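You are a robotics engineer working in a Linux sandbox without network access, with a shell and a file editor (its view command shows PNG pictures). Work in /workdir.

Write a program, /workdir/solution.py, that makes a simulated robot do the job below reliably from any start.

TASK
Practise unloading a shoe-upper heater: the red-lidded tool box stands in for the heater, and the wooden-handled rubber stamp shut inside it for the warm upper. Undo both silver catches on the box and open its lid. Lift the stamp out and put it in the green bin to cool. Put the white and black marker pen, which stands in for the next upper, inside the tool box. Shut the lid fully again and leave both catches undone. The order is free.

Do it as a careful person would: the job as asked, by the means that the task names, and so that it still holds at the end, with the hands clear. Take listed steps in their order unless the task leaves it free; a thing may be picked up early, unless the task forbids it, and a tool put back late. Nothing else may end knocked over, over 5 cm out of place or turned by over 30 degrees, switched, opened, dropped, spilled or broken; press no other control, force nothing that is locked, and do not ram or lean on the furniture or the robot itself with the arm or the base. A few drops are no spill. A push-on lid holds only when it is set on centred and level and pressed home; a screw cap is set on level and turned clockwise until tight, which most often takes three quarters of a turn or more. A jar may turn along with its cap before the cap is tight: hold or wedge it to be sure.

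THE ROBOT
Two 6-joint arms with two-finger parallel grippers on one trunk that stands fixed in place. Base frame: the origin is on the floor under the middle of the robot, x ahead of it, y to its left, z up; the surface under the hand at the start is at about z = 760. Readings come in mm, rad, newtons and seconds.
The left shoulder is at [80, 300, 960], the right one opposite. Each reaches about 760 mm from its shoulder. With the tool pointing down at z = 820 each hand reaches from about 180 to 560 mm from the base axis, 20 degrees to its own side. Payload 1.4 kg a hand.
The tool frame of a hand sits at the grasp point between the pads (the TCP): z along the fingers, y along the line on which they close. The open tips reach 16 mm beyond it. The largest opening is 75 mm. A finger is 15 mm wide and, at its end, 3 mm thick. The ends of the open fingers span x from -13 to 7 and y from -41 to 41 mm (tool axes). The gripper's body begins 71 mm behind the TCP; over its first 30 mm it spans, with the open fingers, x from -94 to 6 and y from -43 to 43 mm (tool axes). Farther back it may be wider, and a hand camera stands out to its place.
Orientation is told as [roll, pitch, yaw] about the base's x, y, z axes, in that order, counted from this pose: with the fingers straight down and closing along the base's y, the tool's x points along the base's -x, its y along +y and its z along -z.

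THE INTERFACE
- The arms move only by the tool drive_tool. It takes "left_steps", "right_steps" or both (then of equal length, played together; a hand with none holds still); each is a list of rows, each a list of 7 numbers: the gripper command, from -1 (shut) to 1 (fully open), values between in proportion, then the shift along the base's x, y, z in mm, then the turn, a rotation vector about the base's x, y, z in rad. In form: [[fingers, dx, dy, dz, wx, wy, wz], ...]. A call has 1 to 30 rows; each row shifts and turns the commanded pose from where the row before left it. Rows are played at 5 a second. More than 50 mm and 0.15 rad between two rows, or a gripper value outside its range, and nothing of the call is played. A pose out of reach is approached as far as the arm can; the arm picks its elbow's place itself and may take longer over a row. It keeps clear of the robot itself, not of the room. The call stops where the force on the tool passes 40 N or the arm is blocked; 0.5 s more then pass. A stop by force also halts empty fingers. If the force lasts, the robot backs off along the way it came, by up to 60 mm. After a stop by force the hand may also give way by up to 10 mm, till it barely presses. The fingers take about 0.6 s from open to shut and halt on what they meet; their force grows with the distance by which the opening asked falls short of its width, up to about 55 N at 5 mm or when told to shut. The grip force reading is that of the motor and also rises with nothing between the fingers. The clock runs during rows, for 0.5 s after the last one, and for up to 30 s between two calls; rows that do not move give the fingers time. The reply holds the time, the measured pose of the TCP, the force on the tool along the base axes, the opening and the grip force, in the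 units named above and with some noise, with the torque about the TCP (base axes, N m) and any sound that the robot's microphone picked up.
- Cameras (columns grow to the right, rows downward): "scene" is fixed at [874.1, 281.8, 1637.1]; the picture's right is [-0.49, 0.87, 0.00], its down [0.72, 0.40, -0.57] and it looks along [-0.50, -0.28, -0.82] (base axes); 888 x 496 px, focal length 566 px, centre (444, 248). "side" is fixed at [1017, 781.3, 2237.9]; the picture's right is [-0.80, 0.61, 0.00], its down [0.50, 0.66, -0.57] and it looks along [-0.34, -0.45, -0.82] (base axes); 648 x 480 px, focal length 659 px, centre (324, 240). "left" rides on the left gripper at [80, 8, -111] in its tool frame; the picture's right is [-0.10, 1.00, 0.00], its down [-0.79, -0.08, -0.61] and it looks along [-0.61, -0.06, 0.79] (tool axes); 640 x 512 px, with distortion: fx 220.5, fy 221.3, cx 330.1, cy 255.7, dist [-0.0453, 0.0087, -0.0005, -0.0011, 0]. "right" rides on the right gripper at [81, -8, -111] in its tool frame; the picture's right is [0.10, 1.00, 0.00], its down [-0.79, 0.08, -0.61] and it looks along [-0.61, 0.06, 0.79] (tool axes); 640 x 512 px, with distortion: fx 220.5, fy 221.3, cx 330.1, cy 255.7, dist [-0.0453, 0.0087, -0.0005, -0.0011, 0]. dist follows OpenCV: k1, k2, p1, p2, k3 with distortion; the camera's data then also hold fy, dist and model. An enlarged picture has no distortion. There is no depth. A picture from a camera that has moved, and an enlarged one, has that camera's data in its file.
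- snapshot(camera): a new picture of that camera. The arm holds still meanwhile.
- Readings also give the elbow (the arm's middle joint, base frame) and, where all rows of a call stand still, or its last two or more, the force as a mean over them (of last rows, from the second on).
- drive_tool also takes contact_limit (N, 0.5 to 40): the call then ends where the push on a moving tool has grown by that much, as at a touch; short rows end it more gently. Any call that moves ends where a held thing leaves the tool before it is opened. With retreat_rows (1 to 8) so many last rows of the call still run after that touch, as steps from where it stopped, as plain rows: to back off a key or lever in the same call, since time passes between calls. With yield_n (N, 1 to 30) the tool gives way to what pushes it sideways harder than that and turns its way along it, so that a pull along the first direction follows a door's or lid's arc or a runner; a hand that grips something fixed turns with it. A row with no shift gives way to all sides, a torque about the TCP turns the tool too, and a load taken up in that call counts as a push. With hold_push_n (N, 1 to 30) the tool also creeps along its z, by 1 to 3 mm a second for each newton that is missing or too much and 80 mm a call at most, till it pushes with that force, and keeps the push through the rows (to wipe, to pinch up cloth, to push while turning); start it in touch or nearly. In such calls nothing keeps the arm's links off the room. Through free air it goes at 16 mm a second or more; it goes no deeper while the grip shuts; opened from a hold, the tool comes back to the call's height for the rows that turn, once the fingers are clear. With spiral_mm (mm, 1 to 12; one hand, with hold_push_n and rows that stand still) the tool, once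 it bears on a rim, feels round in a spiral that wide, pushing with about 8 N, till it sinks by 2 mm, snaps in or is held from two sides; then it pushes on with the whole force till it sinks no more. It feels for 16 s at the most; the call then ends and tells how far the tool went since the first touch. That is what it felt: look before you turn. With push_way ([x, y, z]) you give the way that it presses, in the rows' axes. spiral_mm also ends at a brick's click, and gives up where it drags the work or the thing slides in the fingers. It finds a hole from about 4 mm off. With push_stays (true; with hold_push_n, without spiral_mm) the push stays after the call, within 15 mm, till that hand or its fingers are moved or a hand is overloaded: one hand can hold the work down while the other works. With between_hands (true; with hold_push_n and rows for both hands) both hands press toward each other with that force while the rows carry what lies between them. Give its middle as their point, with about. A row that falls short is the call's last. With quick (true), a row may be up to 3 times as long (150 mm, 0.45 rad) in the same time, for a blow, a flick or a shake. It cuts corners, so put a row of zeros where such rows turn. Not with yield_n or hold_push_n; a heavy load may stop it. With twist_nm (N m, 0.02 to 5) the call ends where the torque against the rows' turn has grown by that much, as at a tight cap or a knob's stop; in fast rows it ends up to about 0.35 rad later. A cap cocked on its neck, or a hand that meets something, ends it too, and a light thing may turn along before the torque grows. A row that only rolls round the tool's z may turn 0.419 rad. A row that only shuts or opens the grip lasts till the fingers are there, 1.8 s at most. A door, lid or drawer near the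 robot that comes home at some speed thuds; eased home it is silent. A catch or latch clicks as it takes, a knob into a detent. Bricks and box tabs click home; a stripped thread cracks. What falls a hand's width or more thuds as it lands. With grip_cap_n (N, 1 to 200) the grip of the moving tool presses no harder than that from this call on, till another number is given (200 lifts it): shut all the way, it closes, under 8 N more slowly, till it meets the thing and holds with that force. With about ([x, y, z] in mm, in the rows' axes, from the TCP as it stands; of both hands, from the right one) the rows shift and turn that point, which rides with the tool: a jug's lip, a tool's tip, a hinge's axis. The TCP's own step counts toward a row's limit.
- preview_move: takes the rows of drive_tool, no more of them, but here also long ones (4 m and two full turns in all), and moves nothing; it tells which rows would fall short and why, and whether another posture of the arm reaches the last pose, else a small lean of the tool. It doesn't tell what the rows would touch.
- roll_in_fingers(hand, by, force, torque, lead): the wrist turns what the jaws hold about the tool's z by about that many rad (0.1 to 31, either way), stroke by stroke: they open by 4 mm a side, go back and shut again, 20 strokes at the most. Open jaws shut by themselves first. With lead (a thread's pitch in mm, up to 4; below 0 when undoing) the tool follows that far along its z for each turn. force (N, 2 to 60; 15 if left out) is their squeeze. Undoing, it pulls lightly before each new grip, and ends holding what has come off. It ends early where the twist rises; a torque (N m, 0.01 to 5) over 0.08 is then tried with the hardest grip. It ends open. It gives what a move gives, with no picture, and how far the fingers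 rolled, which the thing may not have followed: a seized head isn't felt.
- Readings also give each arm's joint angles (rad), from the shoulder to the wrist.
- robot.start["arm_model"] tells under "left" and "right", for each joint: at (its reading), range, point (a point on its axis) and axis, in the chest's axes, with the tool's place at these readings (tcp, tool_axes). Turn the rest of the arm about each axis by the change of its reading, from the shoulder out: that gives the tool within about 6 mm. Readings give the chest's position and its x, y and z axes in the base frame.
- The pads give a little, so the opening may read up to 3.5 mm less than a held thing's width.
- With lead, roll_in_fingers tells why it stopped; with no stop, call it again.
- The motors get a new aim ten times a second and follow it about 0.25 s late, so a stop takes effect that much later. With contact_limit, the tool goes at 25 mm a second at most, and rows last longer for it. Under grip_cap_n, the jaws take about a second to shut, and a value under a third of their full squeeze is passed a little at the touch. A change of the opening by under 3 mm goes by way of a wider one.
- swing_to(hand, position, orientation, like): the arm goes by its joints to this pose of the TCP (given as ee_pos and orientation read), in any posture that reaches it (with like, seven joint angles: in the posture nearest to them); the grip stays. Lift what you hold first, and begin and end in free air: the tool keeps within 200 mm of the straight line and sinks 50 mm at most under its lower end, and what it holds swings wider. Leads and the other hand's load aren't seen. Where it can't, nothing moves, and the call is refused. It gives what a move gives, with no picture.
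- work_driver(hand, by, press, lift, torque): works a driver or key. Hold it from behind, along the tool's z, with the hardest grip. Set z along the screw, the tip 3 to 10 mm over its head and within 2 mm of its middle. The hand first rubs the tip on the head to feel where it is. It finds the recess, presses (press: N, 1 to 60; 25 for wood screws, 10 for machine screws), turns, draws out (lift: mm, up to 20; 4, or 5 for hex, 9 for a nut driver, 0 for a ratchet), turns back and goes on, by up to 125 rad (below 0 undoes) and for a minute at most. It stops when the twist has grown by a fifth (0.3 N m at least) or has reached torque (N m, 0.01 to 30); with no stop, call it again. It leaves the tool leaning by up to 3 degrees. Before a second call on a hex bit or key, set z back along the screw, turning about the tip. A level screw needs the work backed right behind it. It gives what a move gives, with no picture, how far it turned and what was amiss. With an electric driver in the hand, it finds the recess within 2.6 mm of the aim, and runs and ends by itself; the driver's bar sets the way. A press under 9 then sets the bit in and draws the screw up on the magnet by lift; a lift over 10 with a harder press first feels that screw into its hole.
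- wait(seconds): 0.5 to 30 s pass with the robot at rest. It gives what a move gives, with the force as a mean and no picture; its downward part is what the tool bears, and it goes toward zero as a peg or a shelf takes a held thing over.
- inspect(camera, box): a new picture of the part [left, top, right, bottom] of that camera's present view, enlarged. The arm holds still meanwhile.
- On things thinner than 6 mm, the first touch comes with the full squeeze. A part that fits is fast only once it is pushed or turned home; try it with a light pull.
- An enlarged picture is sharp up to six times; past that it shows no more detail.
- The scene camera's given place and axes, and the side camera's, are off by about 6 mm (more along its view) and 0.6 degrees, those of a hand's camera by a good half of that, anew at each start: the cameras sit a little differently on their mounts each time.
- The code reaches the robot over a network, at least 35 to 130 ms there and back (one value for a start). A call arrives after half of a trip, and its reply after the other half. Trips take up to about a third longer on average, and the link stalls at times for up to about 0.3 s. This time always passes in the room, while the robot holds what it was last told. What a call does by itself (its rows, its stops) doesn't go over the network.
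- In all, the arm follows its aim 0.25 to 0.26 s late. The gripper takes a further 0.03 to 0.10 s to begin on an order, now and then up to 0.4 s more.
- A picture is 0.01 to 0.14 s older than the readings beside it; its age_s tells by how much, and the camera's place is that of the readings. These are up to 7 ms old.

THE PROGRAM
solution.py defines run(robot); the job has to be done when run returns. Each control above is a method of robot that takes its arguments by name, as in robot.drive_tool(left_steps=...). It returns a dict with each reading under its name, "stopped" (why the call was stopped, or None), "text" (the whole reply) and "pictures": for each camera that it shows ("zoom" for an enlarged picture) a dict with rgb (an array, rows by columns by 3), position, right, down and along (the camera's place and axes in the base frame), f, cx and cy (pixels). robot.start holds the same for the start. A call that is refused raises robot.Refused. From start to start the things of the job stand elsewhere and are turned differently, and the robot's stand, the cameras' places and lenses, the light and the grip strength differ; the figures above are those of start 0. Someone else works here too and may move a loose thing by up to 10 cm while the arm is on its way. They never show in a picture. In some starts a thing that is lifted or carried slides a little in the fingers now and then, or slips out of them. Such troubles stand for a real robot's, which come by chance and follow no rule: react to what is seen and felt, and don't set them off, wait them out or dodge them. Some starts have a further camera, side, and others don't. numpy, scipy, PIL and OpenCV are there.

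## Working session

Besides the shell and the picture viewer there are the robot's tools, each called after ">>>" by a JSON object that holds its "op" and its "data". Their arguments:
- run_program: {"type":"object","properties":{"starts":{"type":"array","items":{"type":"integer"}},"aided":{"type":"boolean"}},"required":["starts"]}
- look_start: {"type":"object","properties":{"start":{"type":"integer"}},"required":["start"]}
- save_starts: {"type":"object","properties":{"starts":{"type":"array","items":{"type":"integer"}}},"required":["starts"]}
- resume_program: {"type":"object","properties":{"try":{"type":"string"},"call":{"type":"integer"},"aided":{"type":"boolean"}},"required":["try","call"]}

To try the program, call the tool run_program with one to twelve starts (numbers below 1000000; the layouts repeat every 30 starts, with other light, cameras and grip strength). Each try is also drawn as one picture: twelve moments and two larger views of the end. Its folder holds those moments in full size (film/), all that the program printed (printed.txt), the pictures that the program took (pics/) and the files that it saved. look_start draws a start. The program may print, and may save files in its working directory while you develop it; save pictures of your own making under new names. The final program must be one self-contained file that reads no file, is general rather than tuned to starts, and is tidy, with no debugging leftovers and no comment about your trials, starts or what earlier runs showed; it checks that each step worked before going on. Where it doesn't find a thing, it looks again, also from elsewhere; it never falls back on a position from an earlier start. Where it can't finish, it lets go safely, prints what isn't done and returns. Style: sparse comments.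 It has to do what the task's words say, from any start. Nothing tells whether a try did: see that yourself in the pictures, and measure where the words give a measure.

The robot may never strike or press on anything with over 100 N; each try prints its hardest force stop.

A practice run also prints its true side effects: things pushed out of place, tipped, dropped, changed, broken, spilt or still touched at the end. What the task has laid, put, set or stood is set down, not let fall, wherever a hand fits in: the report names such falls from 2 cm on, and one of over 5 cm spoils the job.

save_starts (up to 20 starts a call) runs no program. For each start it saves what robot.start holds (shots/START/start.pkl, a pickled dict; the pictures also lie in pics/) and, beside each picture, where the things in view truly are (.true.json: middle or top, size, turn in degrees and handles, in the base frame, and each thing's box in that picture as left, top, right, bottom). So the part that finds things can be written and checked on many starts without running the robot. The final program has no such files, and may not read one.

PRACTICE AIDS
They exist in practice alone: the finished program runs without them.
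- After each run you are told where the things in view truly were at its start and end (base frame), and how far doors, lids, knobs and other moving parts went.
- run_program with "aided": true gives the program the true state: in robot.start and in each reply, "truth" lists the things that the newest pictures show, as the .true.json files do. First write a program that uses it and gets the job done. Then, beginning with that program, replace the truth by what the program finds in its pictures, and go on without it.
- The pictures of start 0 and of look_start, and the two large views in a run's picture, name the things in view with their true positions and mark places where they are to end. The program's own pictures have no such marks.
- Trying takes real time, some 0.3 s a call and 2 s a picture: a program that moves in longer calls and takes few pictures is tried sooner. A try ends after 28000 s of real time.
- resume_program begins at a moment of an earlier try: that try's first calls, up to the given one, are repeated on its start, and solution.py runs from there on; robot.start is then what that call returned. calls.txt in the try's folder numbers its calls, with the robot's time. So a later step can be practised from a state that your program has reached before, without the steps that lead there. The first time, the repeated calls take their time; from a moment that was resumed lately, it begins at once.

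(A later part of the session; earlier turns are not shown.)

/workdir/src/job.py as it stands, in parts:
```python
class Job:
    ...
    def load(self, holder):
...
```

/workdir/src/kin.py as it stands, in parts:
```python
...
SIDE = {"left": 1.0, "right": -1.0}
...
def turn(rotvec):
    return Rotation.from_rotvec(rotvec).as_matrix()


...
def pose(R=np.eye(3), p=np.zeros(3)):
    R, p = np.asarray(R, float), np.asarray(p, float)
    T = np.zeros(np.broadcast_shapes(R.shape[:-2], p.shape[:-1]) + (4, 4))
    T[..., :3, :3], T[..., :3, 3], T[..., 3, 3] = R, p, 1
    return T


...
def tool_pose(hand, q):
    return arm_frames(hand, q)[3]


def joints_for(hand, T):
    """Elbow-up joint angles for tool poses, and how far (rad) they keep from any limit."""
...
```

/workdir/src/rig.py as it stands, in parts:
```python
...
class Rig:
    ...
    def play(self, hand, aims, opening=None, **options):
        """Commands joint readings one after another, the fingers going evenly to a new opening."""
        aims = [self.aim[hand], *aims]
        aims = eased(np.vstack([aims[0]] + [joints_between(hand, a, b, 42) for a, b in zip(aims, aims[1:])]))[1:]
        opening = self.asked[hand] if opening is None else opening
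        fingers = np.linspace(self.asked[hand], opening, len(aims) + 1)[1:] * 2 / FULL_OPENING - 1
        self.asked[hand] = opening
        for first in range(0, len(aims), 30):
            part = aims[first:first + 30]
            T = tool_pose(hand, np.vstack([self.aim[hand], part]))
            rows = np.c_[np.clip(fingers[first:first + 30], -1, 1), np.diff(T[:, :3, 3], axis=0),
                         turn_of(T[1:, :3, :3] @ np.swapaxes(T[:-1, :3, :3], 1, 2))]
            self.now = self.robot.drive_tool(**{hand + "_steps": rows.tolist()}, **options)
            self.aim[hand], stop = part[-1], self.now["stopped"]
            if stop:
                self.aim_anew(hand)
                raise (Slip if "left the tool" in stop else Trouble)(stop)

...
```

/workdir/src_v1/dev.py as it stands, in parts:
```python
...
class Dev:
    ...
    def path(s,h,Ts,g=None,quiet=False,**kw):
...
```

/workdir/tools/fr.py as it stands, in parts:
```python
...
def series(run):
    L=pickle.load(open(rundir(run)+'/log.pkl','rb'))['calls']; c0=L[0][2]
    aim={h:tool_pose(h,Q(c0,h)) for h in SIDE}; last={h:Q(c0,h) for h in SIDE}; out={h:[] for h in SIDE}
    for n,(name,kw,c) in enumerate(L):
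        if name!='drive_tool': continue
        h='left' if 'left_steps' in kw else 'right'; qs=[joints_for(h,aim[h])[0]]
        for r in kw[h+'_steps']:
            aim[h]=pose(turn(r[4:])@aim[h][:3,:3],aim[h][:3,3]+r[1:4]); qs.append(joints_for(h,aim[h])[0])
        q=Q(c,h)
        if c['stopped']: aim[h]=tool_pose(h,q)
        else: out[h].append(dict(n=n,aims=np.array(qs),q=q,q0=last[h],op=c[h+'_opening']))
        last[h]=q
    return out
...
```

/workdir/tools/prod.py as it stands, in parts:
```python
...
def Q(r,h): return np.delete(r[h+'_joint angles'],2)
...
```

```bash
cd /workdir/tools && cat > el.py <<'E'
from prod import *
np.set_printoptions(precision=2,suppress=True,linewidth=200)
lo=int(sys.argv[1]); thr=float(sys.argv[2])
for f in sorted(glob.glob('/workdir/runs/0*/log.pkl')):
    run=f.split('/')[-2]
    if int(run[:3])<lo or not os.path.exists(f.replace('log.pkl','0.ckpt')): continue
    C=pickle.load(open(f,'rb'))['calls']
    aim={h:tool_pose(h,Q(C[0][2],h)) for h in SIDE}; rows=[]
    for i,(n,kw,c) in enumerate(C):
        if n!='drive_tool': continue
        h='left' if 'left_steps' in kw else 'right'; m=9
        for r in kw[h+'_steps']:
            aim[h]=pose(turn(r[4:])@aim[h][:3,:3],aim[h][:3,3]+r[1:4]); m=min(m,joints_for(h,aim[h])[0][2])
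        q=joints_for(h,aim[h])[0]
        if min(m,Q(c,h)[2])<thr: rows.append(f"{i}{h[0]}:{m:.2f}/{q[2]:.2f}/{Q(c,h)[2]:.2f} {np.linalg.norm(tool_pose(h,Q(c,h))[:3,3]-aim[h][:3,3]):.0f}")
        if c['stopped']: aim={h:tool_pose(h,Q(c,h)) for h in SIDE}
    if rows: print(run,' | '.join(rows))
E
python3 el.py 32 0.66; cat ../src/carry.py ../src/grasps.py
```

```text
032_start10 21r:0.65/0.65/0.68 5 | 22r:0.52/0.52/0.53 5 | 23r:0.54/0.54/0.56 13 | 24r:0.54/0.54/0.52 13 | 25r:0.60/0.75/0.74 9
032_start14 159l:0.64/0.64/0.66 4 | 162l:0.62/0.62/0.62 4 | 163l:0.65/0.65/0.62 4 | 165l:0.64/0.64/0.62 7 | 166l:0.66/0.66/0.64 4 | 167l:0.48/0.48/0.48 7 | 168l:0.51/0.51/0.52 16 | 169l:0.51/0.51/0.51 16 | 170l:0.51/0.51/0.50 22 | 171l:0.57/0.75/0.73 9
032_start6 107l:0.64/0.90/0.88 2
032_start9 79l:0.55/0.74/0.74 5 | 137l:0.57/0.57/0.53 7 | 140l:0.60/0.72/0.72 7 | 152l:0.57/0.57/0.51 8 | 153l:0.57/0.57/0.55 8 | 156l:0.58/1.32/1.31 5
034_start15 80l:0.66/0.66/0.68 3 | 81l:0.66/0.66/0.68 6
034_start17 97r:0.55/0.55/0.54 3 | 100r:0.57/0.70/0.68 2
034_start18 197l:0.51/0.51/0.53 5 | 200l:0.58/0.67/0.67 8 | 203l:0.66/0.66/0.68 5 | 204l:0.64/0.64/0.66 3 | 206l:0.65/0.65/0.67 9 | 207l:0.65/0.65/0.66 10 | 212l:0.51/0.51/0.55 6 | 213l:0.51/0.51/0.53 3 | 216l:0.54/1.29/1.30 9
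034_start27 247l:0.63/0.63/0.64 3 | 270r:0.67/0.67/0.64 5 | 304r:0.24/0.24/0.31 5 | 305r:0.24/0.24/0.34 4 | 306r:0.24/0.24/0.27 18 | 307r:0.59/1.19/1.21 12 | 318r:0.60/0.60/0.63 6 | 319r:0.61/0.61/0.62 15 | 320r:0.61/0.61/0.61 16 | 321r:0.61/0.61/0.63 13 | 341l:0.64/0.64/0.65 4 | 399r:0.57/0.57/0.61 9 | 400r:0.58/0.58/0.62 21 | 401r:0.58/0.58/0.62 18 | 431l:0.71/0.71/0.66 4
035_start19 32r:0.63/0.63/0.62 5 | 33r:0.65/0.65/0.64 14 | 34r:0.65/0.65/0.65 13
035_start28 187l:0.57/0.57/0.55 5 | 188l:0.60/0.60/0.58 10 | 189l:0.60/0.60/0.58 11 | 190l:0.60/0.60/0.57 17 | 191l:0.64/0.82/0.82 9
035_start57 45r:0.68/0.68/0.65 34 | 184r:0.64/0.72/0.73 9 | 192r:0.63/0.63/0.66 6 | 199r:0.63/0.75/0.76 9 | 250l:0.55/0.55/0.34 10 | 254l:0.63/0.89/0.78 12 | 265l:0.25/0.25/0.47 39 | 269l:0.41/1.56/1.76 40
036_start24 113l:0.29/0.29/0.30 10 | 114l:0.29/0.29/0.27 9 | 203l:0.48/0.48/0.48 8 | 206l:0.26/0.26/0.40 11 | 209l:0.29/0.29/0.44 11 | 210l:0.29/0.29/0.43 12 | 211l:0.29/0.29/0.38 7 | 212l:0.29/0.29/0.45 13 | 213l:0.29/0.29/0.45 20 | 214l:0.26/0.26/0.54 35 | 215l:0.26/0.26/0.47 17 | 216l:0.26/0.26/0.43 22 | 217l:0.26/0.26/0.48 26 | 218l:0.42/0.42/0.44 5 | 219l:0.42/0.42/0.48 9 | 222l:0.48/1.49/1.47 7 | 261r:0.61/0.61/0.91 27 | 264r:0.54/0.54/0.94 27 | 266r:0.61/0.61/0.95 27 | 267r:0.42/0.42/0.94 30 | 268r:0.63/0.63/1.03 31 | 269r:0.52/0.52/0.98 32 | 270r:0.25/0.25/0.97 30 | 271r:0.56/0.56/1.01 39 | 272r:0.33/0.33/0.93 40 | 273r:0.25/0.25/0.95 52 | 274r:0.25/0.25/0.95 52 | 278r:0.60/1.38/1.21 51
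036_start27 59r:0.52/0.52/0.47 3 | 60r:0.55/0.55/0.53 18 | 61r:0.55/0.55/0.52 13 | 175r:0.69/0.69/0.63 5 | 221r:0.49/0.49/0.48 6 | 222r:0.51/0.51/0.47 18 | 223r:0.51/0.51/0.46 14 | 224r:0.64/1.16/1.16 12
036_start29 89l:0.65/0.65/0.68 3 | 92l:0.57/0.80/0.79 3
036_start87 46r:0.41/0.41/0.39 5 | 47r:0.43/0.43/0.41 21 | 48r:0.43/0.43/0.41 15 | 49r:0.65/1.27/1.29 21 | 82l:0.65/0.65/0.68 3 | 83l:0.65/0.65/0.68 3 | 164r:0.62/0.62/0.62 3 | 167r:0.64/0.64/0.61 1 | 168r:0.53/0.53/0.55 8 | 169r:0.51/0.51/0.53 5 | 170r:0.54/0.54/0.53 6 | 171r:0.55/0.55/0.56 10 | 172r:0.51/0.51/0.56 6 | 173r:0.51/0.51/0.52 1 | 174r:0.58/0.68/0.70 11 | 175r:0.61/1.69/1.68 4 | 193r:0.38/0.38/0.36 4 | 196r:0.38/0.38/0.38 1 | 197r:0.57/0.88/0.87 6 | 200r:0.68/0.68/0.65 12 | 203r:0.68/0.68/0.65 11
039_start24 103l:0.25/0.27/0.37 89 | 104l:0.27/0.27/0.31 26 | 105l:0.25/1.26/1.32 7 | 189l:0.27/0.27/0.31 5 | 193l:0.24/0.63/0.63 30 | 197l:0.62/0.62/0.61 4 | 198l:0.63/0.63/0.66 7 | 199l:0.60/0.60/0.58 2 | 200l:0.65/0.65/0.64 5 | 201l:0.62/0.62/0.63 3 | 202l:0.63/0.69/0.68 9 | 206l:0.25/0.27/0.37 17 | 207l:0.27/0.27/0.30 5 | 211l:0.24/1.49/1.52 11 | 249l:0.25/0.27/0.32 88 | 250l:0.27/0.27/0.31 6 | 251l:0.24/0.73/0.75 60 | 292l:0.26/0.26/0.29 17 | 293l:0.26/0.26/0.28 5 | 298l:0.25/1.84/1.84 3
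039_start28 219l:0.65/0.65/0.66 7 | 220l:0.67/0.67/0.64 17 | 221l:0.67/0.67/0.65 17 | 222l:0.67/0.67/0.64 24
039_start34 334r:0.44/0.44/0.44 9 | 335r:0.47/0.47/0.46 26 | 336r:0.47/0.47/0.44 25 | 337r:0.49/0.97/0.97 10
039_start48 238l:0.62/0.62/0.63 6 | 239l:0.65/0.65/0.64 14 | 240l:0.65/0.65/0.63 14 | 241l:0.65/0.65/0.64 18
GRIP_FORCE = 35
STOPS_ABOVE = (0, 32, 90)
CRAMPED = 10.0


def clearance_for(shape):
    return shape.widths[1] + 20


def rate_ways(space, tools, cost):
    """Costs of the ways down to tool poses; those that the hand already stands over come cheaper."""
    moves = ways_up(tools, (8, *STOPS_ABOVE[1:]))
    now = space.rig.tool(space.hand)
    away = np.linalg.norm(moves[:, 1:, :3, 3] - now[:3, 3], axis=-1).min(1) / 30
    away += np.linalg.norm(moves[:, 0, :3, :3] - now[:3, :3], axis=(1, 2)) / 0.4
    cost = np.tile(cost, 2) + np.minimum(away, 1.0)
    roomy = space.rate(moves, cost, 1, 8)
    return roomy if np.isfinite(roomy.min()) else space.rate(moves, cost, -2, 0) + CRAMPED


def grasp_options(scene, shape, lid=None):
    """For each hand: the costs of the grasps on a thing, the hand, the ways down to them and the thing in the tool."""
    grasps, cost, in_tool = GRASPS[shape](scene.where[shape])
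    options = []
    for hand in SIDE:
        space = scene.space(hand, lid, shape)
        space.opening, space.load = clearance_for(shape), None
        options.append((rate_ways(space, grasps, cost), hand, ways_up(grasps, STOPS_ABOVE), np.tile(in_tool, (2, 1, 1))))
    return options


def place_option(scene, hand, held, places, cost, lid=None):
    tools = places @ inverse(held.in_tool)
    space = scene.space(hand, lid, held.shape)
    space.opening, space.load = clearance_for(held.shape) - 8, bulk_of(held)
    return rate_ways(space, tools, cost), hand, ways_up(tools, STOPS_ABOVE)


def in_bin(scene, hand, held, carried):
    x, y = grid([-8, 0, 8], [-24, -12, 0, 12, 24])
    spots = apply(scene.where[BIN], np.c_[x, y, 0 * x + FLOOR - BIN_HEIGHT / 2])
    return place_option(scene, hand, held, *places_for(held, spots, (x / 10) ** 2 + (y / 25) ** 2, carried))


def in_box(scene, hand, held, carried):
    x, y = grid(np.arange(-75, 76, 25), np.arange(-30, 46, 15))
    spots = apply(scene.box, np.c_[x, y, 0 * x + FLOOR])
    return place_option(scene, hand, held, *places_for(held, spots, (x / 200) ** 2 + (y / 100) ** 2, carried))


def on_bench(scene, hand, held, carried):
    """Bare places beside the box that stay within reach when its lid is open."""
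    x, y = grid(np.arange(240, 421, 15), np.arange(-90, 226, 15))
    places, cost = places_for(held, apply(scene.box, np.c_[x, y, 0 * x]), np.hypot(x - 290, y - 130) / 100, carried)
    cost = cost + np.maximum(np.linalg.norm(places[:, :2, 3] - arm_root(hand)[:2], axis=1) - 560, 0) / 50
    keep = joints_for(hand, places @ inverse(held.in_tool))[1] > 0.15
    places, cost = places[keep], cost[keep]
    footprint = np.stack(grid(np.linspace(-1.15, 1.15, 9) * held.shape.size, [-24, 0, 24], [0]), 1)
    points = footprint @ np.swapaxes(places[:, :3, :3], 1, 2) + places[:, None, :3, 3]
    points[..., 2] = TABLE_Z
    cost = cost + 12 * (1 - scene.bareness(points)).mean(1)
    return place_option(scene, hand, held, places, cost, LID_OPEN)


def plan_grasp(scene, shape):
    options = grasp_options(scene, shape)
    if shape is STAMP:
        for costs, hand, ways, in_tool in options:
            onward, total = {}, np.full(len(costs), np.inf)
            for k in np.argsort(costs):
                if costs[k] >= total.min() or len(onward) > 15:
                    break
                lie = tuple(in_tool[k, :3, 2].round(2) + 0.0)
                if lie not in onward:
                    onward[lie] = in_bin(scene, hand, Held(shape, in_tool[k]), scene.where[shape][:3, :3])[0].min() - 1
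                total[k] = costs[k] + onward[lie]
            costs[:] = total
    if all(np.isinf(option[0].min()) for option in options):
        scene.lose(shape, scene.where[shape])
    k, hand, ways, in_tool = cheapest(options, f"the {shape.name} can't be grasped where it lies")
    note("   grasp", hand, k, in_tool[k, :3, 3], "z", ways[k, 0, :3, 2] @ scene.box[:3, :3] * 10, "y", ways[k, 0, :3, 1] @ scene.box[:3, :3] * 10)
    return hand, ways[k], in_tool[k]


def approach(scene, plan, shapes):
    """Brings a hand down a planned way to its last stop, looking and planning anew at each."""
    stop = None
    for _ in range(7):
        hand, way, *rest = plan()
        shift, angle = gap_between(scene.rig.tool(hand), way[stop or 2])
        stop = stop - 1 if stop and shift < 22 and angle < 0.3 else 2
        if stop == 0:
            scene.rig.settle(hand, way[1])
            return (hand, way, *rest)
        if stop == 1:
            if not scene.rig.held[hand]:
                scene.rig.set_fingers(hand, clearance_for(shapes[-1]))
            scene.rig.glide(hand, way[1], 15)
        else:
            scene.reach(hand, way[2])
        scene.look_again(hand, shapes, forget=stop == 2)
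        if scene.where[shapes[-1]] is None:
            raise Trouble(f"the {shapes[-1].name} is no longer where it was")
    raise Trouble(f"the hand doesn't get over the {shapes[-1].name}")


def grips(rig, hand, shape):
    return shape.widths[0] < rig.opening(hand) < shape.widths[1]


def pick(scene, shape):
    rig = scene.rig
    hand, way, in_tool = approach(scene, lambda: plan_grasp(scene, shape), (BIN, shape))
    rig.glide(hand, way[0], 8)
    if scene.where[shape][2, 3] < TABLE_Z + 30:
        rig.track(hand, [shifted(way[0], -2 * UP)], -1.5 * UP)
    else:
        rig.settle(hand, way[0], 2)
    note("down", (rig.tool(hand) - way[0])[:3, 3])
    rig.set_fingers(hand, 0, GRIP_FORCE)
    note("gripped", rig.opening(hand), (rig.tool(hand) - way[0])[:3, 3])
    if not grips(rig, hand, shape):
        rig.set_fingers(hand, clearance_for(shape))
        rig.glide(hand, way[2], 15)
        raise Trouble(f"the grip missed the {shape.name}")
    rig.held[hand], scene.where[shape], scene.set_down[shape] = Held(shape, in_tool), None, False
    rig.glide(hand, way[2], 15)


def put(scene, hand, destination):
    """Sets down what a hand holds, lets go once it bears, and looks where it has come to rest."""
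    rig, held = scene.rig, scene.rig.held[hand]
    carried = (rig.tool(hand) @ held.in_tool)[:3, :3]

    def plan():
        k, _, ways = cheapest([destination(scene, hand, held, carried)], f"there is no way to set the {held.shape.name} down")
        note("   place", apply(inverse(scene.box) @ ways[k, 0], held.in_tool[:3, 3]), "z", ways[k, 0, :3, 2] @ scene.box[:3, :3] * 10, "y", ways[k, 0, :3, 1] @ scene.box[:3, :3] * 10)
        return hand, ways[k]

    _, way = approach(scene, plan, (BIN,))
    rig.glide(hand, way[0], 8)
    rig.track(hand, [shifted(way[0], -3 * UP)], -1.0 * UP)
    note("set down", (rig.tool(hand) - way[0])[:3, 3], rig.lag(hand))
    if rig.tool(hand)[2, 3] > way[0, 2, 3] + 18:
        rig.glide(hand, way[2], 15)
        raise Trouble(f"the {held.shape.name} met something on its way down")
    rig.set_fingers(hand, 0, 5)
    rig.release(hand, clearance_for(held.shape) - 8)
    scene.where[held.shape], scene.set_down[held.shape] = way[0] @ held.in_tool, True
    rig.glide(hand, way[2], 12)
    rig.set_fingers(hand, FULL_OPENING)
    scene.look_again(hand, (BIN, held.shape))


def put_below(scene, hand):
    """Lowers what a hand holds onto whatever is under it."""
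    rig, shape = scene.rig, scene.rig.held[hand].shape
    way = shifted(rig.tool(hand), np.outer(np.arange(0, 600, 3), -UP))
    q, slack = joints_for(hand, way)
    lowest = way[((slack > 0) & (scene.space(hand).gap(q) > 0)).argmin()]
    rig.glide(hand, lowest, 8)
    rig.release(hand, clearance_for(shape))
    scene.lose(shape, lowest)
    rig.glide(hand, way[0])


def plan_handover(scene, giver):
    """Poses of both tools with the pen between them over the box, and the pen's pose in the taker."""
    taker, in_giver = other(giver), scene.rig.held[giver].in_tool
    along, pitch, lean, flip = grid(np.arange(-48, 49, 8), [10, 20], [-125, -105, -90, 90, 105, 125], [0, 180])
    takes = on_bar(along, np.where(flip, 1, -1) * pitch, lean, flip, 13)
    given, radii = tool_balls(30)[:, :3], tool_balls(30)[:, 3]
    room = np.array([(np.linalg.norm(apply(in_giver @ T, tool_balls(50)[:, :3])[:, None] - given, axis=-1)
                      - radii[:, None] - radii).min() for T in takes])
    cost = (along / 40) ** 2 + ((np.abs(lean) - 90) / 40) ** 2 + np.where(room > 6, np.maximum(16 - room, 0) / 6, np.inf)
    best = [k for side in (-1, 1) for way in (0, 180)
            for k in np.argsort(np.where((np.sign(lean) == side) & (flip == way), cost, np.inf))[:2]]
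    k, x, y, z, yaw, rise, roll = grid(best, [60, 130], [-70, -20], [190, 240], np.arange(0, 360, 20),
                                       np.arange(-40, 41, 20), np.arange(-80, 81, 20))
    pens = scene.box @ pose(euler("ZYX", yaw, rise, roll), np.c_[x, y, z])
    moves = {giver: (pens @ inverse(in_giver))[:, None] @ pose(p=np.outer([0, -70], UP)),
             taker: (pens @ takes[k])[:, None] @ pose(p=np.outer([0, -70], UP))}
    cost = cost[k] + (rise / 60) ** 2 + (z - 190) / 100
    for hand in SIDE:
        q, slack = joints_for(hand, moves[hand])
        cost = np.where(slack.min(1) > 0.15, cost + np.linalg.norm((q[:, 0] - REST) * JOINT_COST, axis=1), np.inf)
    picks = np.argsort(cost)[:600]
    cost = cost[picks] + sum(scene.space(hand).rate(moves[hand][picks], np.zeros(len(picks)), 25, 25) for hand in SIDE)
    for n in picks[np.argsort(cost)[:np.isfinite(cost).sum()]]:
        (a, ra), (b, rb) = (arm_balls(hand, joints_for(hand, moves[hand][n, 0])[0], 30) for hand in SIDE)
        if (np.linalg.norm(a[FINGERS:, None] - b[FINGERS:], axis=-1) - ra[FINGERS:, None] - rb[FINGERS:]).min() > 20:
            note("handover", [v[k[n]] for v in (along, pitch, lean, flip, room.round())], [v[n] for v in (x, y, z, yaw, rise, roll)])
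            return moves[giver][n], moves[taker][n], inverse(takes[k[n]]) @ pose(euler("XYZ", lean[k[n]], 0, 0))
    raise Trouble("the hands can't meet to pass the pen")


def pass_pen(scene, giver):
    rig, taker = scene.rig, other(giver)
    (give, give_back), (take, take_back), in_taker = plan_handover(scene, giver)
    scene.reach(giver, give)
    rig.look(giver)
    rig.settle(giver, give)
    scene.swing(taker, joints_for(taker, take_back)[0])
    rig.look(taker)
    rig.set_fingers(taker, 50)
    take = rig.tool(giver) @ inverse(give) @ take
    rig.glide(taker, take)
    rig.settle(taker, take, 2)
    rig.set_fingers(taker, 0, GRIP_FORCE)
    note("taken", rig.opening(taker), rig.opening(giver), rig.lag(taker), rig.lag(giver))
    if not grips(rig, taker, PEN):
        rig.set_fingers(taker, 50)
        rig.glide(taker, take_back, 20)
        raise Trouble("the other hand missed the pen")
    rig.held[taker] = Held(PEN, in_taker)
    rig.release(giver, 32)
    rig.glide(giver, give_back, 20)
    rig.set_fingers(giver, FULL_OPENING)


def slide_box(scene, goal):
    """Slides the shut box over the bench by its handle."""
    rig = scene.rig
    along, pitch, lean, flip = grid([-20, 0, 20], np.arange(-50, 51, 10), np.arange(-30, 31, 5), [0, 180])
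    grasps = shifted(on_bar(along, pitch, lean, flip), HANDLE)
    moves = np.stack([box @ shifted(grasps, height * UP) for box in (scene.box, goal) for height in (0, 45)], 1)
    cost = np.abs(along) / 60 + (pitch / 40) ** 2 + (lean / 10) ** 2
    k, hand = cheapest([(scene.space(hand).rate(moves, cost), hand) for hand in SIDE], "the box's handle is out of reach")
    grasp, above = grasps[k], shifted(grasps[k], 45 * UP)
    note("slide", hand, along[k], pitch[k], lean[k], flip[k])
    scene.come_to_box(hand, scene.box @ above)
    rig.set_fingers(hand, 44)
    rig.settle(hand, scene.box @ above, 2)
    rig.glide(hand, scene.box @ grasp)
    rig.track(hand, [scene.box @ grasp], -0.7 * UP)
    rig.set_fingers(hand, 0, GRIP_FORCE)
    in_tool = inverse(rig.tool(hand)) @ scene.box
    note("handle", rig.opening(hand), rig.lag(hand))
    try:
        for force in (3, 4.5, 6):
            way = (goal - rig.tool(hand) @ in_tool)[:3] @ [*HANDLE, 1] * [1, 1, 0]
            if np.linalg.norm(way) < 10 or rig.opening(hand) < 10:
                break
            rig.glide(hand, goal @ inverse(in_tool), 8, force * unit(way))
            note("slid", rig.opening(hand), rig.lag(hand), (goal - rig.tool(hand) @ in_tool)[:3, 3])
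    finally:
        box = rig.tool(hand) @ in_tool @ pose(p=HANDLE)
        scene.belief.reset("box", [*box[:2, 3], np.arctan2(box[1, 0], box[0, 0])], [12, 12, 0.04])
        rig.track(hand, [rig.tool(hand)])
        rig.release(hand, 44)
        rig.glide(hand, shifted(rig.tool(hand), 45 * UP))
        rig.set_fingers(hand, FULL_OPENING)
        scene.read_lid(hand)
    if gap_between(scene.box, goal)[0] > 20:
        raise Trouble("the tool box didn't slide as meant")
TIP = np.array([3.0, 0.0, 16.0])
KNOB = np.array([0.0, 0.0, 23.0])
KNOB_IN_TOOL = np.array([-6.0, 0.0, 1.0])


def with_tip(R, point, tip=TIP):
    return pose(R, point - (R @ np.asarray(tip, float)[..., None])[..., 0])


def euler(order, *degrees):
    angles = np.stack(np.broadcast_arrays(*degrees), -1)
    return Rotation.from_euler(order, angles.reshape(-1, 3), degrees=True).as_matrix().reshape(angles.shape + (3,))


def leaning(tilt, heading, roll=0.0):
    """Tool axes tilted from straight down toward a heading (from +y toward -x), the camera behind unless rolled."""
    return euler("ZXZ", heading, tilt, roll) @ axes(-UP, [-1, 0, 0])


def both_ways(*values):
    return [0, *values, *np.negative(values)]


def lowest_fingertip(R, opening):
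    return (R @ cuboid([-4, -opening / 2 - 2.5, 16], [6, opening / 2 + 2.5, 16]).T)[..., 2, :].min(-1)


def on_bar(along, pitch, lean, flip, depth=None):
    """Tool poses on a bar along x; without a depth, the fingertips end 8 mm below its axis."""
    R = euler("XYZ", lean, pitch, flip) @ axes(-UP, [0, 1, 0])
    back = (8 + lowest_fingertip(R, 17)) / R[:, 2, 2] if depth is None else np.full(len(R), 16.0 - depth)
    return pose(R, np.outer(along, [1, 0, 0]) - R[..., 2] * back[:, None])


def pen_grasps(T):
    """Tool poses on a lying pen, their cost, and the pen's pose in the tool once the jaws have turned it square."""
    along, pitch, lean, flip, skew = grid(both_ways(22, 42, 52, 61), both_ways(10, 20, 30, 40, 45, 50, 55, 60),
                                          both_ways(7, 14, 20, 25, 30, 35), [0, 180], both_ways(10, 20, 30))
    hold, spot = on_bar(along, pitch, lean, flip), np.outer(along, [1, 0, 0])
    cost = ((np.abs(along) - 20) / 25) ** 2 + (pitch / 60) ** 2 + (lean / 13) ** 2 + (skew / 20) ** 2
    return (T @ with_tip(euler("ZXZ", skew, 0, 0), spot, spot) @ hold, cost,
            inverse(hold) @ pose(euler("XYZ", lean, 0, 0)))


def stamp_grasps(T):
    tilt, heading, roll = grid(np.arange(0, 56, 5), np.arange(0, 360, 10), np.arange(-180, 180, 30))
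    R = leaning(tilt, heading, roll)
    knob = apply(T, KNOB)
    grasps = with_tip(R, knob + UP * 3 * (T[2, 2] < 0.7), KNOB_IN_TOOL)
    return grasps, (tilt / 45) ** 2 + (R[:, 2, 1] / 0.5) ** 2, inverse(grasps) @ T


GRASPS = {PEN: pen_grasps, STAMP: stamp_grasps}


def places_for(held, spots, spot_cost, carried):
    """Poses of a held thing, now with the axes carried, when it is set down on spots, and their cost."""
    leans = np.arange(-30, 31, 10) if held.shape is PEN else [0]
    k, yaw, lean = grid(np.arange(len(spots)), np.arange(0, 360, 7.5), leans)
    R = euler("ZXZ", yaw, lean, 0)
    if held.shape is STAMP:
        up = UP if carried[2, 2] > 0.6 else unit(carried[2] * [1, 1, 0])
        R = R @ axes(up, np.cross(up, [0.3, 0.5, 0.8])).T
    height = -(held.shape.balls[:, :3] @ R[:, 2].T - held.shape.balls[:, 3:]).min(0)
    tools = pose(R) @ inverse(held.in_tool)
    height = np.maximum(height, -tools[:, 2, 3] - lowest_fingertip(tools[:, :3, :3], held.shape.widths[1]))
    return pose(R, spots[k] + np.outer(height, UP)), spot_cost[k] + (lean / 30) ** 2


def ways_up(T, heights):
    """For each pose, first the way straight up from it, then the way back along the fingers."""
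    back = UP - (T[:, :3, 2] * [1, 1, 0]) / np.maximum(-T[:, 2:3, 2], 0.6)
    return np.concatenate([np.stack([shifted(T, height * way) for height in heights], 1) for way in (UP, back)])
```

```bash
cd /workdir && cat src/things.py src/coll.py src/boxmodel.py; cat tools/ed.py
```

```text
def against_flanks(channel, cell, operation):
    """A channel over what is left of it once narrow light or dark stripes are wiped out."""
    disc = cv2.getStructuringElement(cv2.MORPH_ELLIPSE, (int(18 / cell) * 2 + 1,) * 2)
    return (channel + 8) / (cv2.morphologyEx(channel, operation, disc) + 8)


def pen_white(rgb, cell, on_bench):
    pale = ramp(np.ptp(rgb, axis=-1) / (rgb.max(-1) + 1), 0.36, 0.2)
    return pale * ramp(against_flanks(rgb[..., 2], cell, cv2.MORPH_OPEN), 1.3, 1.9) * ramp(rgb.max(-1), 70, 100)


def pen_black(rgb, cell, on_bench):
    warmth = (rgb[..., :2].max(-1) - rgb[..., 2]) / (rgb.max(-1) + 15)
    grey = ramp(warmth / np.clip(np.percentile(warmth, 65), 0.2, 0.45), 0.7, 0.35) * ramp(warmth, -0.4, -0.25)
    darker = ramp(against_flanks(rgb[..., 0], cell, cv2.MORPH_CLOSE), 0.68, 0.5)
    on_floor = (1 + darker) / 2 * (1 - redness(rgb)) * (1 - greenness(rgb))
    return ramp(rgb.max(-1), 170, 110) * np.where(on_bench, grey, on_floor)


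def stamp_wood(rgb, cell, on_bench):
    wood = woodness(rgb)
    hue = (rgb[..., 1] - rgb[..., 2]) / np.maximum(rgb[..., 0] - rgb[..., 2], 1)
    bench = on_bench & (wood > 0.9)
    usual = np.median(hue[bench]) if bench.mean() > 0.2 else 0.66
    return wood * np.where(on_bench, ramp(usual - hue, 0.06, 0.14), 1)


def bin_green(rgb, cell, on_bench):
    r, g, b = np.moveaxis(rgb, -1, 0)
    return ramp((g - r) / (g + 12), -0.03, 0.06) * ramp((g - b) / (g + 12), 0.1, 0.2)


def cuboid(low, high):
    return np.array(grid(*zip(low, high)), float).T


def turned_part(profile, axis):
    a = np.arange(12) * np.pi / 6
    return np.roll(np.vstack([np.c_[np.full(12, at), r * np.cos(a), r * np.sin(a)] for at, r in profile]), axis, 1)


def grid(*values):
    return [a.ravel() for a in np.meshgrid(*values, indexing="ij")]


class Shape:
    """parts: convex pieces by colour; rests: the poses in which it can lie; balls: its bulk; widths: in a sound grip."""

    def __init__(self, name, size, parts, rests, balls=(), widths=None):
        self.name, self.size, self.parts, self.rests = name, size, parts, rests
        self.balls, self.widths = np.array(balls, float), widths


PEN = Shape(
    "marker pen", 70,
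    {pen_white: [turned_part([(-59, 8.3), (21, 8.3)], 0)],
     pen_black: [turned_part([(24, 9), (66, 9)], 0), turned_part([(-68, 7), (-62, 7)], 0)]},
    [pose(p=[0, 0, 9])], [[x, 0, 0, 9] for x in range(-60, 61, 15)], (11, 22))
STAMP = Shape(
    "stamp", 50,
    {stamp_wood: [cuboid([-30, -15.5, -35], [30, 15.5, -17]), turned_part([(-17, 8), (0, 6.5)], 2),
                  turned_part([(0, 6.5), (17, 14), (24, 15), (32, 12.5), (38.5, 4)], 2)]},
    [pose(p=[0, 0, 39]), pose(turn([np.pi / 2, 0, 0]), [0, 0, 16]), pose(turn([0, 1.95, 0]), [0, 0, 23])],
    [[x, y, -29, 10] for x in (-22, 0, 22) for y in (-7, 7)] + [[0, 0, -5, 9], [0, 0, 23, 16]], (8, 40))
BIN = Shape(
    "green bin", 100,
    {bin_green: [cuboid([-48, -70, -35], [48, 68, -3]), cuboid([-54, 66, -10], [54, 74, 35]),
                 cuboid([-54, -72, -10], [-47, 74, 35]), cuboid([47, -72, -10], [54, 74, 35])]},
    [pose(p=[0, 0, 35])])
BIN_HALF, BIN_HEIGHT, FLOOR = np.array([55.0, 75.0]), 70.0, 4.0


def first_hit(blocks, eye, rays):
    """How far each ray runs before it meets a block."""
    nearest = np.full(rays.shape[:-1], np.inf)
    for into, half in blocks:
        start, way = apply(into, eye), rays @ into[:3, :3].T + 1e-9
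        t0, t1 = (-half - start) / way, (half - start) / way
        enter, leave = np.minimum(t0, t1).max(-1), np.maximum(t0, t1).min(-1)
        nearest = np.where((enter < leave) & (enter > 0), np.minimum(nearest, enter), nearest)
    return nearest


def evidence_for(shape, view, points, cell, blocks):
    """For each colour of a shape, from -1 to 1, whether a grid of points shows it; 0 where they are hidden."""
    pixels = view.project(points)
    hit = first_hit(blocks, view.eye, unit(points - view.eye))
    shown = view.shows(pixels, 1) & (hit > np.linalg.norm(points - view.eye, axis=-1))
    on_bench = ndimage.binary_dilation(np.isinf(hit), iterations=int(6 / cell))
    rgb = view.sample(pixels)
    return [np.float32((2 * colour(rgb, cell, on_bench) - 1) * shown) for colour in shape.parts], shown


def silhouette(pieces, size):
    mask = np.zeros((size, size), np.uint8)
    for pixels in pieces:
        cv2.fillConvexPoly(mask, cv2.convexHull(np.int32((pixels + size // 2) * 16)), 1, cv2.LINE_8, 4)
    return mask


def fringe(mask, cell):
    away = cv2.distanceTransform(1 - mask, cv2.DIST_L2, 3) * cell
    return (away > 3.5) & (away < 14)


class Patch:
    """The part of a view round a point, straightened and to scale."""

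    def __init__(self, shape, view, point, blocks):
        self.shape, self.cell, self.size = shape, shape.size / 55, 181
        self.into = inverse(pose(axes(point - view.eye, view.T[:3, 1]), view.eye))
        distance = np.linalg.norm(point - view.eye)
        self.focal = distance / self.cell
        u, v = np.meshgrid(*[np.arange(self.size) - self.size // 2] * 2)
        rays = unit(np.stack([u, v, np.full(u.shape, self.focal)], -1)) @ self.into[:3, :3]
        depth = np.minimum(distance, (TABLE_Z + 10 - view.eye[2]) / np.minimum(rays[..., 2:], -1e-3))
        self.evidence, self.shown = evidence_for(shape, view, view.eye + rays * depth, self.cell, blocks)
        self.weight = min(1.0, 300 / distance)

    def masks(self, T):
        local = [[apply(self.into @ T, piece) for piece in pieces] for pieces in self.shape.parts.values()]
        masks = [silhouette([p[:, :2] / p[:, 2:] * self.focal for p in pieces], self.size) for pieces in local]
        return [mask * (sum(masks) == 1) for mask in masks]

    def score(self, T):
        return self.weight * sum(cv2.mean(e, mask)[0] * cv2.countNonZero(mask) for e, mask in zip(self.evidence, self.masks(T)))

    def tally(self, T):
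        """For each colour: the area that shows it as expected, the area that shows or spills over, the whole area."""
        leeway = np.stack(grid([0, -3, 3, -6, 6], [0, -3, 3, -6, 6]), 1) @ self.into[:2, :3]
        masks = self.masks(max(shifted(T, leeway), key=self.score))
        around = fringe(np.max(masks, 0), self.cell)
        return self.weight * np.array([
            [(e[mask > 0] >= 0).sum() - (~self.shown[mask > 0]).sum(),
             self.shown[mask > 0].sum() + (e[around & fringe(mask, self.cell)] > 0).sum(), mask.sum()]
            for e, mask in zip(self.evidence, masks)])


def resting(place, rest):
    return pose(turn([0, 0, place[2]]), [place[0], place[1], TABLE_Z]) @ rest


def likely_places(shape, views, blocks, middle, reach):
    """Peaks of the match between the views, laid flat on the bench, and the shape from above."""
    cell = shape.size / 20
    x, y = np.meshgrid(*[np.arange(m - reach - shape.size, m + reach + shape.size, cell) for m in middle[:2]])
    points = np.stack([x, y, np.full(x.shape, TABLE_Z + min(rest[2, 3] for rest in shape.rests))], -1)
    evidence = sum(np.array(evidence_for(shape, view, points, cell, blocks)[0]).clip(0) for view in views)
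    yaws, scores = np.radians(np.arange(0, 360, 10)), []
    for yaw in yaws:
        T = resting([0, 0, yaw], shape.rests[0])
        masks = [silhouette([apply(T, piece)[:, :2] / cell for piece in pieces], 53) for pieces in shape.parts.values()]
        scores.append(sum(cv2.filter2D(e, -1, np.float32(mask - 0.6 * fringe(mask, cell))) for e, mask in zip(evidence, masks)))
    best = np.max(scores, 0) * (np.hypot(x - middle[0], y - middle[1]) < reach)
    peaks = np.argwhere((best == ndimage.maximum_filter(best, 25)) & (best > 0.3 * best.max()) & (best > 0))
    peaks = sorted(map(tuple, peaks), key=lambda peak: -best[peak])[:5]
    return [np.array([x[peak], y[peak], yaws[np.argmax([score[peak] for score in scores])]]) for peak in peaks]


def climb(score, place, steps, size):
    best = score(place)
    ways = np.array([[1, 0, 0], [0, 1, 0], [0.7, 0.7, 0], [0.7, -0.7, 0], [0, 0, 1.5 / size]])
    for step in steps:
        for _ in range(8):
            tries = place + step * np.vstack([ways, -ways])
            scores = [score(p) for p in tries]
            if max(scores) <= best:
                break
            best, place = max(scores), tries[np.argmax(scores)]
    return best, place


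def fit_shape(shape, views, blocks, guess, rests, yaws, least_match):
    """The pose near a guess that covers a thing's colours best, and from 0 to 1 how surely it is that thing."""
    floor = FLOOR * (distance_to(blocks, np.r_[guess[:2], TABLE_Z + 2]) < 0) * UP
    patches = [Patch(shape, view, resting(guess, shape.rests[-1])[:3, 3] + floor, blocks) for view in views]
    fits = []
    for rest in rests:
        def score(place):
            T = shifted(resting(place, rest), floor)
            return sum(patch.score(T) for patch in patches)

        _, place = max((climb(score, guess + [0, 0, yaw], (9, 4), shape.size) for yaw in yaws), key=lambda fit: fit[0])
        value, place = climb(score, place, (2, 0.7), shape.size)
        fits.append((value * (1.0 if rest is shape.rests[0] else 0.9), shifted(resting(place, rest), floor)))
    value, T = max(fits, key=lambda fit: fit[0])
    right, shown, whole = sum(patch.tally(T) for patch in patches).T
    match, share = np.exp(np.log((right + 0.03 * whole) / (shown + 0.06 * whole)).mean()), right.sum() / whole.sum()
    note(f"   {shape.name} {T[:3, 3]} match {match:.2f} share {share:.2f}", [int(fit[0]) for fit in fits], level=2, cand=(T, match, share))
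    return T, match * share ** 0.3 * (match > least_match and share > 0.2)


def find(shape, views, blocks, middle, reach, last=None):
    """The pose of a thing at rest within reach of a point, or None. Its last pose has a head start."""
    yaws = [0.0] if len(shape.parts) > 1 else np.arange(8) * np.pi / 4
    fits = [(None, 1e-9)] + [fit_shape(shape, views, blocks, guess, shape.rests, yaws, 0.64)
                             for guess in likely_places(shape, views, blocks, middle, reach)]
    if last is not None:
        rest = max(shape.rests, key=lambda rest: np.abs(rest[2, :3]) @ np.abs(last[2, :3]))
        level = np.abs(rest[2, ::2]).argmin() * 2
        yaw = np.arctan2(*last[1::-1, level]) - np.arctan2(*rest[1::-1, level])
        T, sureness = fit_shape(shape, views, blocks, np.r_[last[:2, 3], yaw], [rest], [0.0], 0.55)
        fits.append((T, 1.2 * sureness))
    return max(fits, key=lambda fit: fit[1])[0]
FINGER_BALLS = np.array([
    [3, 1.5, 12, 4], [2, 2, 2, 5], [-8, 2, 0, 5], [1, 3, -12, 6], [-11, 3, -12, 6], [-23, 3, -14, 6],
    [-2, 7, -28, 9], [-20, 7, -28, 9], [-38, 7, -30, 9], [-5, 12, -48, 12], [-30, 12, -50, 12],
    [-55, 12, -50, 12], [-80, 12, -61, 12], [-5, 14, -62, 12]], float)
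HAND_BALLS = np.array(
    [[x, y, -76, 14] for x in (-82, -57, -32, -7) for y in (-32, 0, 32)]
    + [[-44, 0, z, 32] for z in (-105, -135, -166)] + [[-85, 0, -105, 17]]
    + [[x, 0, -119, 10] for x in (5, 25, 45, 65)] + [[88, 0, -120, 22]], float)
WRIST_BALLS = np.array([[-40, 0, 0, 35], [-62, 0, 0, 38], [-45, 0, -40, 34], [0, 0, -74, 44]], float)
FOREARM_BALLS = np.array([[0, 0, 0, 48], [-45, 0, 45, 42], [-38, 0, 90, 36], [-28, 0, 130, 34],
                          [-19, 0, 170, 34], [-9, 0, 210, 36]], float)
UPPER_BALLS = np.array([[0, 0, z, 38] for z in (110, 160, 210)], float)
FINGERS = 2 * len(FINGER_BALLS)


def tool_balls(opening, load=None):
    finger = FINGER_BALLS + [0, opening / 2, 0, 0]
    return np.vstack([finger, finger * [1, -1, 1, 1]] + ([] if load is None else [load]) + [HAND_BALLS])


def arm_balls(hand, q, opening, load=None):
    """Centres and radii of balls that cover the arm: fingers first, then what they hold."""
    parts = list(zip(arm_frames(hand, q)[::-1], (tool_balls(opening, load), WRIST_BALLS, FOREARM_BALLS, UPPER_BALLS)))
    centres = [balls[:, :3] @ np.swapaxes(T[..., :3, :3], -1, -2) + T[..., None, :3, 3] for T, balls in parts]
    return np.concatenate(centres, -2), np.concatenate([balls[:, 3] for _, balls in parts])


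def block(T, low, high):
    low, high = np.array(low, float), np.array(high, float)
    return inverse(T @ pose(p=(low + high) / 2)), (high - low) / 2


def distance_to(blocks, points):
    flat = points.reshape(-1, 3)
    nearest = np.full(len(flat), np.inf)
    for into, half in blocks:
        x, y, z = np.abs(into[:3, :3] @ flat.T + into[:3, 3:]) - half[:, None]
        outside = np.sqrt(np.maximum(x, 0) ** 2 + np.maximum(y, 0) ** 2 + np.maximum(z, 0) ** 2)
        nearest = np.minimum(nearest, outside + np.minimum(np.maximum(np.maximum(x, y), z), 0))
    return nearest.reshape(points.shape[:-1])


def hide_arm(view, centres, radii):
    """Marks in a view what an arm covers."""
    local = apply(inverse(view.T), centres)
    pixels = view.pixels_of(local)
    sizes = radii * view.focal[0] / np.maximum(local[:, 2], 1) + 4
    ahead = local[:, 2] > radii + 35
    for (u, v), size in zip(pixels[ahead], sizes[ahead]):
        cv2.circle(view.hidden, (int(u), int(v)), int(size), 1.0, -1)
    for finger in np.split(np.arange(FINGERS), 2):
        if ahead[finger].all():
            cv2.fillConvexPoly(view.hidden, cv2.convexHull(np.int32(pixels[finger])), 1.0)
# The tool box's frame: on the bench under its middle, x to its right, y to its hinge.
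TABLE_Z = 760.0
BOX_HALF = np.array([200.0, 104.0])
RIM_Z, LID_TOP = 123.3, 180.0
HINGE = np.array([0.0, 106.0, 124.0])
LID_OPEN = np.radians(105)
HANDLE = np.array([0.0, 0.0, 193.0])
CATCH_X = (-112.0, 112.0)
CATCH_PIVOT = np.array([0.0, -106.0, 99.0])
LID_EDGE, BODY_EDGE, PAD_EDGE, HAND_EDGE = range(4)
EDGE_WEIGHT = np.array([1.0, 0.4, 1.0, 1.0])


def hinged(pivot, angle):
    R = turn([angle, 0, 0])
    return pose(R, pivot - R @ pivot)


def lid_pose(angle):
    return hinged(HINGE, -angle)


def rounded_outline(half, radius, counts, z):
    arcs = []
    for k, corner in enumerate([(1, 1), (-1, 1), (-1, -1), (1, -1)]):
        a = (k + np.linspace(0, 1, 6)) * np.pi / 2
        arcs.append(np.c_[np.cos(a), np.sin(a)] * radius + (np.asarray(half) - radius) * corner)
    ring = np.vstack([np.vstack([arcs[k], np.linspace(arcs[k][-1], arcs[(k + 1) % 4][0], counts[k % 2])[1:-1]])
                      for k in range(4)])
    return np.c_[ring, np.full(len(ring), z)]


def shell(profile):
    return np.array([rounded_outline(BOX_HALF - inset, max(15.4 - inset, 2), (40, 20), z) for inset, z in profile])


LID_SHELL = shell([(2.3 * t, RIM_Z + t * (LID_TOP - 14 - RIM_Z)) for t in np.arange(6) / 6]
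                  + [(16.3 - 14 * np.cos(a), LID_TOP - 14 + 14 * np.sin(a)) for a in np.linspace(0, np.pi / 2, 6)])
BODY_SHELL = shell([(8.1 * (1 - t), RIM_Z * t - 1) for t in np.linspace(0, 1, 13)])
LID_PADS = [rounded_outline([41.1, 65.5], 8, (7, 11), 178.9) + [x, 0, 0] for x in (-139.8, 139.8)]


def outline_of(mesh, eye, underside):
    """Segments along which the visible side of a shell ends."""
    ahead = np.roll(mesh, -1, 1)
    normal = np.cross(ahead[:-1] - mesh[:-1], mesh[1:] - mesh[:-1])
    seen = (normal * (eye - mesh[:-1])).sum(-1) > 0
    n = mesh.shape[1]
    capped = np.vstack([np.full(n, underside and eye[2] < mesh[0, 0, 2]), seen, np.full(n, eye[2] > mesh[-1, 0, 2])])
    i, j = np.nonzero(capped[1:] != capped[:-1])
    flip = capped[i + 1, j][:, None]
    a, b = np.where(flip, mesh[i, j], ahead[i, j]), np.where(flip, ahead[i, j], mesh[i, j])
    i, j = np.nonzero(seen != np.roll(seen, 1, 1))
    flip = seen[i, j][:, None]
    return (np.vstack([a, np.where(flip, mesh[i + 1, j], mesh[i, j])]),
            np.vstack([b, np.where(flip, mesh[i, j], mesh[i + 1, j])]))


def crosses(eye, points, low, high, beyond=1.0):
    """Whether the lines of sight to points pass through an upright block."""
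    way = points - eye
    way = np.where(np.abs(way) < 1e-6, 1e-6, way)
    t0, t1 = (np.asarray(low) - eye) / way, (np.asarray(high) - eye) / way
    enter, leave = np.minimum(t0, t1).max(-1), np.maximum(t0, t1).min(-1)
    return (enter < leave) & (leave > 0) & (enter < beyond)


def box_edges(eye, angle):
    """The box's edges that show from eye, as segments with the inside on their left."""
    L = lid_pose(angle)
    lid_eye = apply(inverse(L), eye)
    handle = [-90, -15, 180], [90, 15, 215]
    a, b = outline_of(LID_SHELL, lid_eye, angle > 0.05)
    keep = ~crosses(lid_eye, a, *handle, 9) & ~crosses(lid_eye, a, [-45, -116, 121], [45, -104.5, 137], 9)
    parts = [(apply(L, a[keep]), apply(L, b[keep]), LID_EDGE)]
    if lid_eye[2] > LID_TOP + 40:
        for pad in LID_PADS:
            keep = ~crosses(lid_eye, pad, *handle)
            parts.append((apply(L, pad[keep]), apply(L, np.roll(pad, -1, 0)[keep]), PAD_EDGE))
    a, b = outline_of(BODY_SHELL, eye, False)
    keep = ~crosses(lid_eye, apply(inverse(L), (a + b) / 2), [-203, -107, 121], [203, 107, 180])
    parts.append((a[keep], b[keep], BODY_EDGE))
    a, b = (np.vstack([part[k] for part in parts]) for k in (0, 1))
    kind = np.concatenate([np.full(len(part[0]), part[2]) for part in parts])
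    middle = (a + b) / 2
    keep = (np.linalg.norm(b - a, axis=1) > 5) & ~crosses(eye, middle, [-186, -90, 3], [186, 90, 100])
    keep &= ~crosses(eye, middle, [-193, -101, 100], [193, 101, 121], 0.95)
    for x in CATCH_X:
        keep &= ~crosses(eye, middle, [x - 25, -132, 90], [x + 25, -104.5, 148], 9)
        for y in (-101, 101):
            keep &= ~crosses(eye, middle, [1.3 * x - 25, y - 7, -3], [1.3 * x + 25, y + 7, 110], 1.05)
    return a[keep], b[keep], kind[keep]


def match_edges(view, a, b, kind, reach):
    """Searches across segments, given in the camera's frame, for the edge that each should show."""
    middle = view.pixels_of((a + b) / 2)
    along = unit(view.pixels_of(b) - view.pixels_of(a))
    outward = np.c_[-along[:, 1], along[:, 0]]
    steps = np.arange(-reach - 4, reach + 5)
    line = middle[:, None] + steps[:, None] * outward[:, None]
    rgb = sum(view.sample(line + k * along[:, None]) for k in (-1.5, 0, 1.5)) / 3
    inner, outer = (rgb[:, :-8] + rgb[:, 1:-7]) / 2, (rgb[:, 8:] + rgb[:, 7:-1]) / 2
    fits = np.choose(kind[:, None], [
        redness(inner) * (1 - redness(outer)),
        darkness(inner) * woodness(outer),
        redness(outer) * ramp(outer[..., 0] - inner[..., 0], 5, 15) * ramp(inner[..., 0] / (outer[..., 0] + 1), 0.55, 0.7),
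        ramp(outer.max(-1) / (inner.max(-1) + 8), 1.0, 1.5) * ramp(np.ptp(inner, axis=-1), 45, 25)])
    slope = np.linalg.norm(rgb[:, 2:] - rgb[:, :-2], axis=-1)
    score = fits * slope[:, 3:-3] ** 0.5 * view.shows(line[:, 4:-4], 4) * np.exp(-(steps[4:-4] / reach) ** 2 / 2)
    score *= (slope[:, 3:-3] >= slope[:, 2:-4]) & (slope[:, 3:-3] >= slope[:, 4:-2])
    rows, best = np.arange(len(a)), score.argmax(1)
    left, peak, right = (slope[rows, best + k] for k in (2, 3, 4))
    offset = steps[best + 4] + np.clip((right - left) / np.maximum(4 * peak - 2 * left - 2 * right, 1e-3), -0.5, 0.5)
    shown = view.shows(middle, 4) & (a[:, 2] > 20) & (b[:, 2] > 20)
    found = shown & (fits[rows, best] > 0.35) & (score[rows, best] > 0.6)
    return middle + offset[:, None] * outward, outward, found, shown


def nudge(x):
    return pose(turn(x[3:6]), x[:3])


def nudge_of(T):
    return np.r_[T[:3, 3], turn_of(T[:3, :3])]


def slopes(function, x, step=1e-4):
    value = function(x)
    return value, np.stack([(function(x + e) - value) / step for e in np.eye(len(x)) * step], 1)


Fit = namedtuple("Fit", "x information count share")


def fit_edges(view, edges, placed, prior, first_reach, guess=0.0):
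    """Robust fit of parameters x, zero-mean with covariance prior, to the edges in a picture.

    edges(x) gives the model's segments, placed(x, points, kind) their place in the camera's frame.
    Returns x, its information matrix, the number of edges that fit and their share of those in view.
    """
    stiffness = np.linalg.inv(prior)
    x = np.zeros(len(prior)) + guess
    for reach in [r for r in (60, 45, 30, 20, 12, 8, 5, 4, 3) if r <= first_reach]:
        a, b, kind = edges(x)
        pixels, outward, found, shown = match_edges(view, placed(x, a, kind), placed(x, b, kind), kind, reach)
        if found.sum() < 10:
            return Fit(x, 0 * prior, 0, 0.0)
        middle, kind, pixels, outward = (a + b)[found] / 2, kind[found], pixels[found], outward[found]
        for k in range(4):
            miss, J = slopes(lambda x: ((view.pixels_of(placed(x, middle, kind)) - pixels) * outward).sum(1), x)
            scale = max(reach / (2 + 1.5 * k), 0.7)
            weight = EDGE_WEIGHT[kind] / (1 + (miss / scale) ** 2) ** 2 / (4 * scale ** 2)
            information = J.T @ (J * weight[:, None])
            x = x - np.linalg.solve(information + stiffness, J.T @ (weight * miss) + stiffness @ x)
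    good = int((np.abs(miss) < 1.5).sum())
    return Fit(x, information, good, good / shown.sum())


def best_fit(view, edges, placed, prior):
    """The best of several edge fits; more are tried while it is poor."""
    draws = np.random.default_rng(0).multivariate_normal(np.zeros(len(prior)), prior, 3)
    best = fit_edges(view, edges, placed, prior, 12)
    for reach, guess in [(45, 0.0), (30, None), *[(30, sign * draw) for draw in draws for sign in (1, -1)], (20, None)]:
        fit = fit_edges(view, edges, placed, prior, reach, best.x if guess is None else guess)
        best = max(best, fit, key=lambda fit: fit.count)
        if best.share > 0.75:
            break
    return best
def sub(f,a,b):
    f='/workdir/src/'+f+'.py' if '/' not in f else f
    s=open(f).read(); assert s.count(a)==1,(f,s.count(a),a); open(f,'w').write(s.replace(a,b))
```

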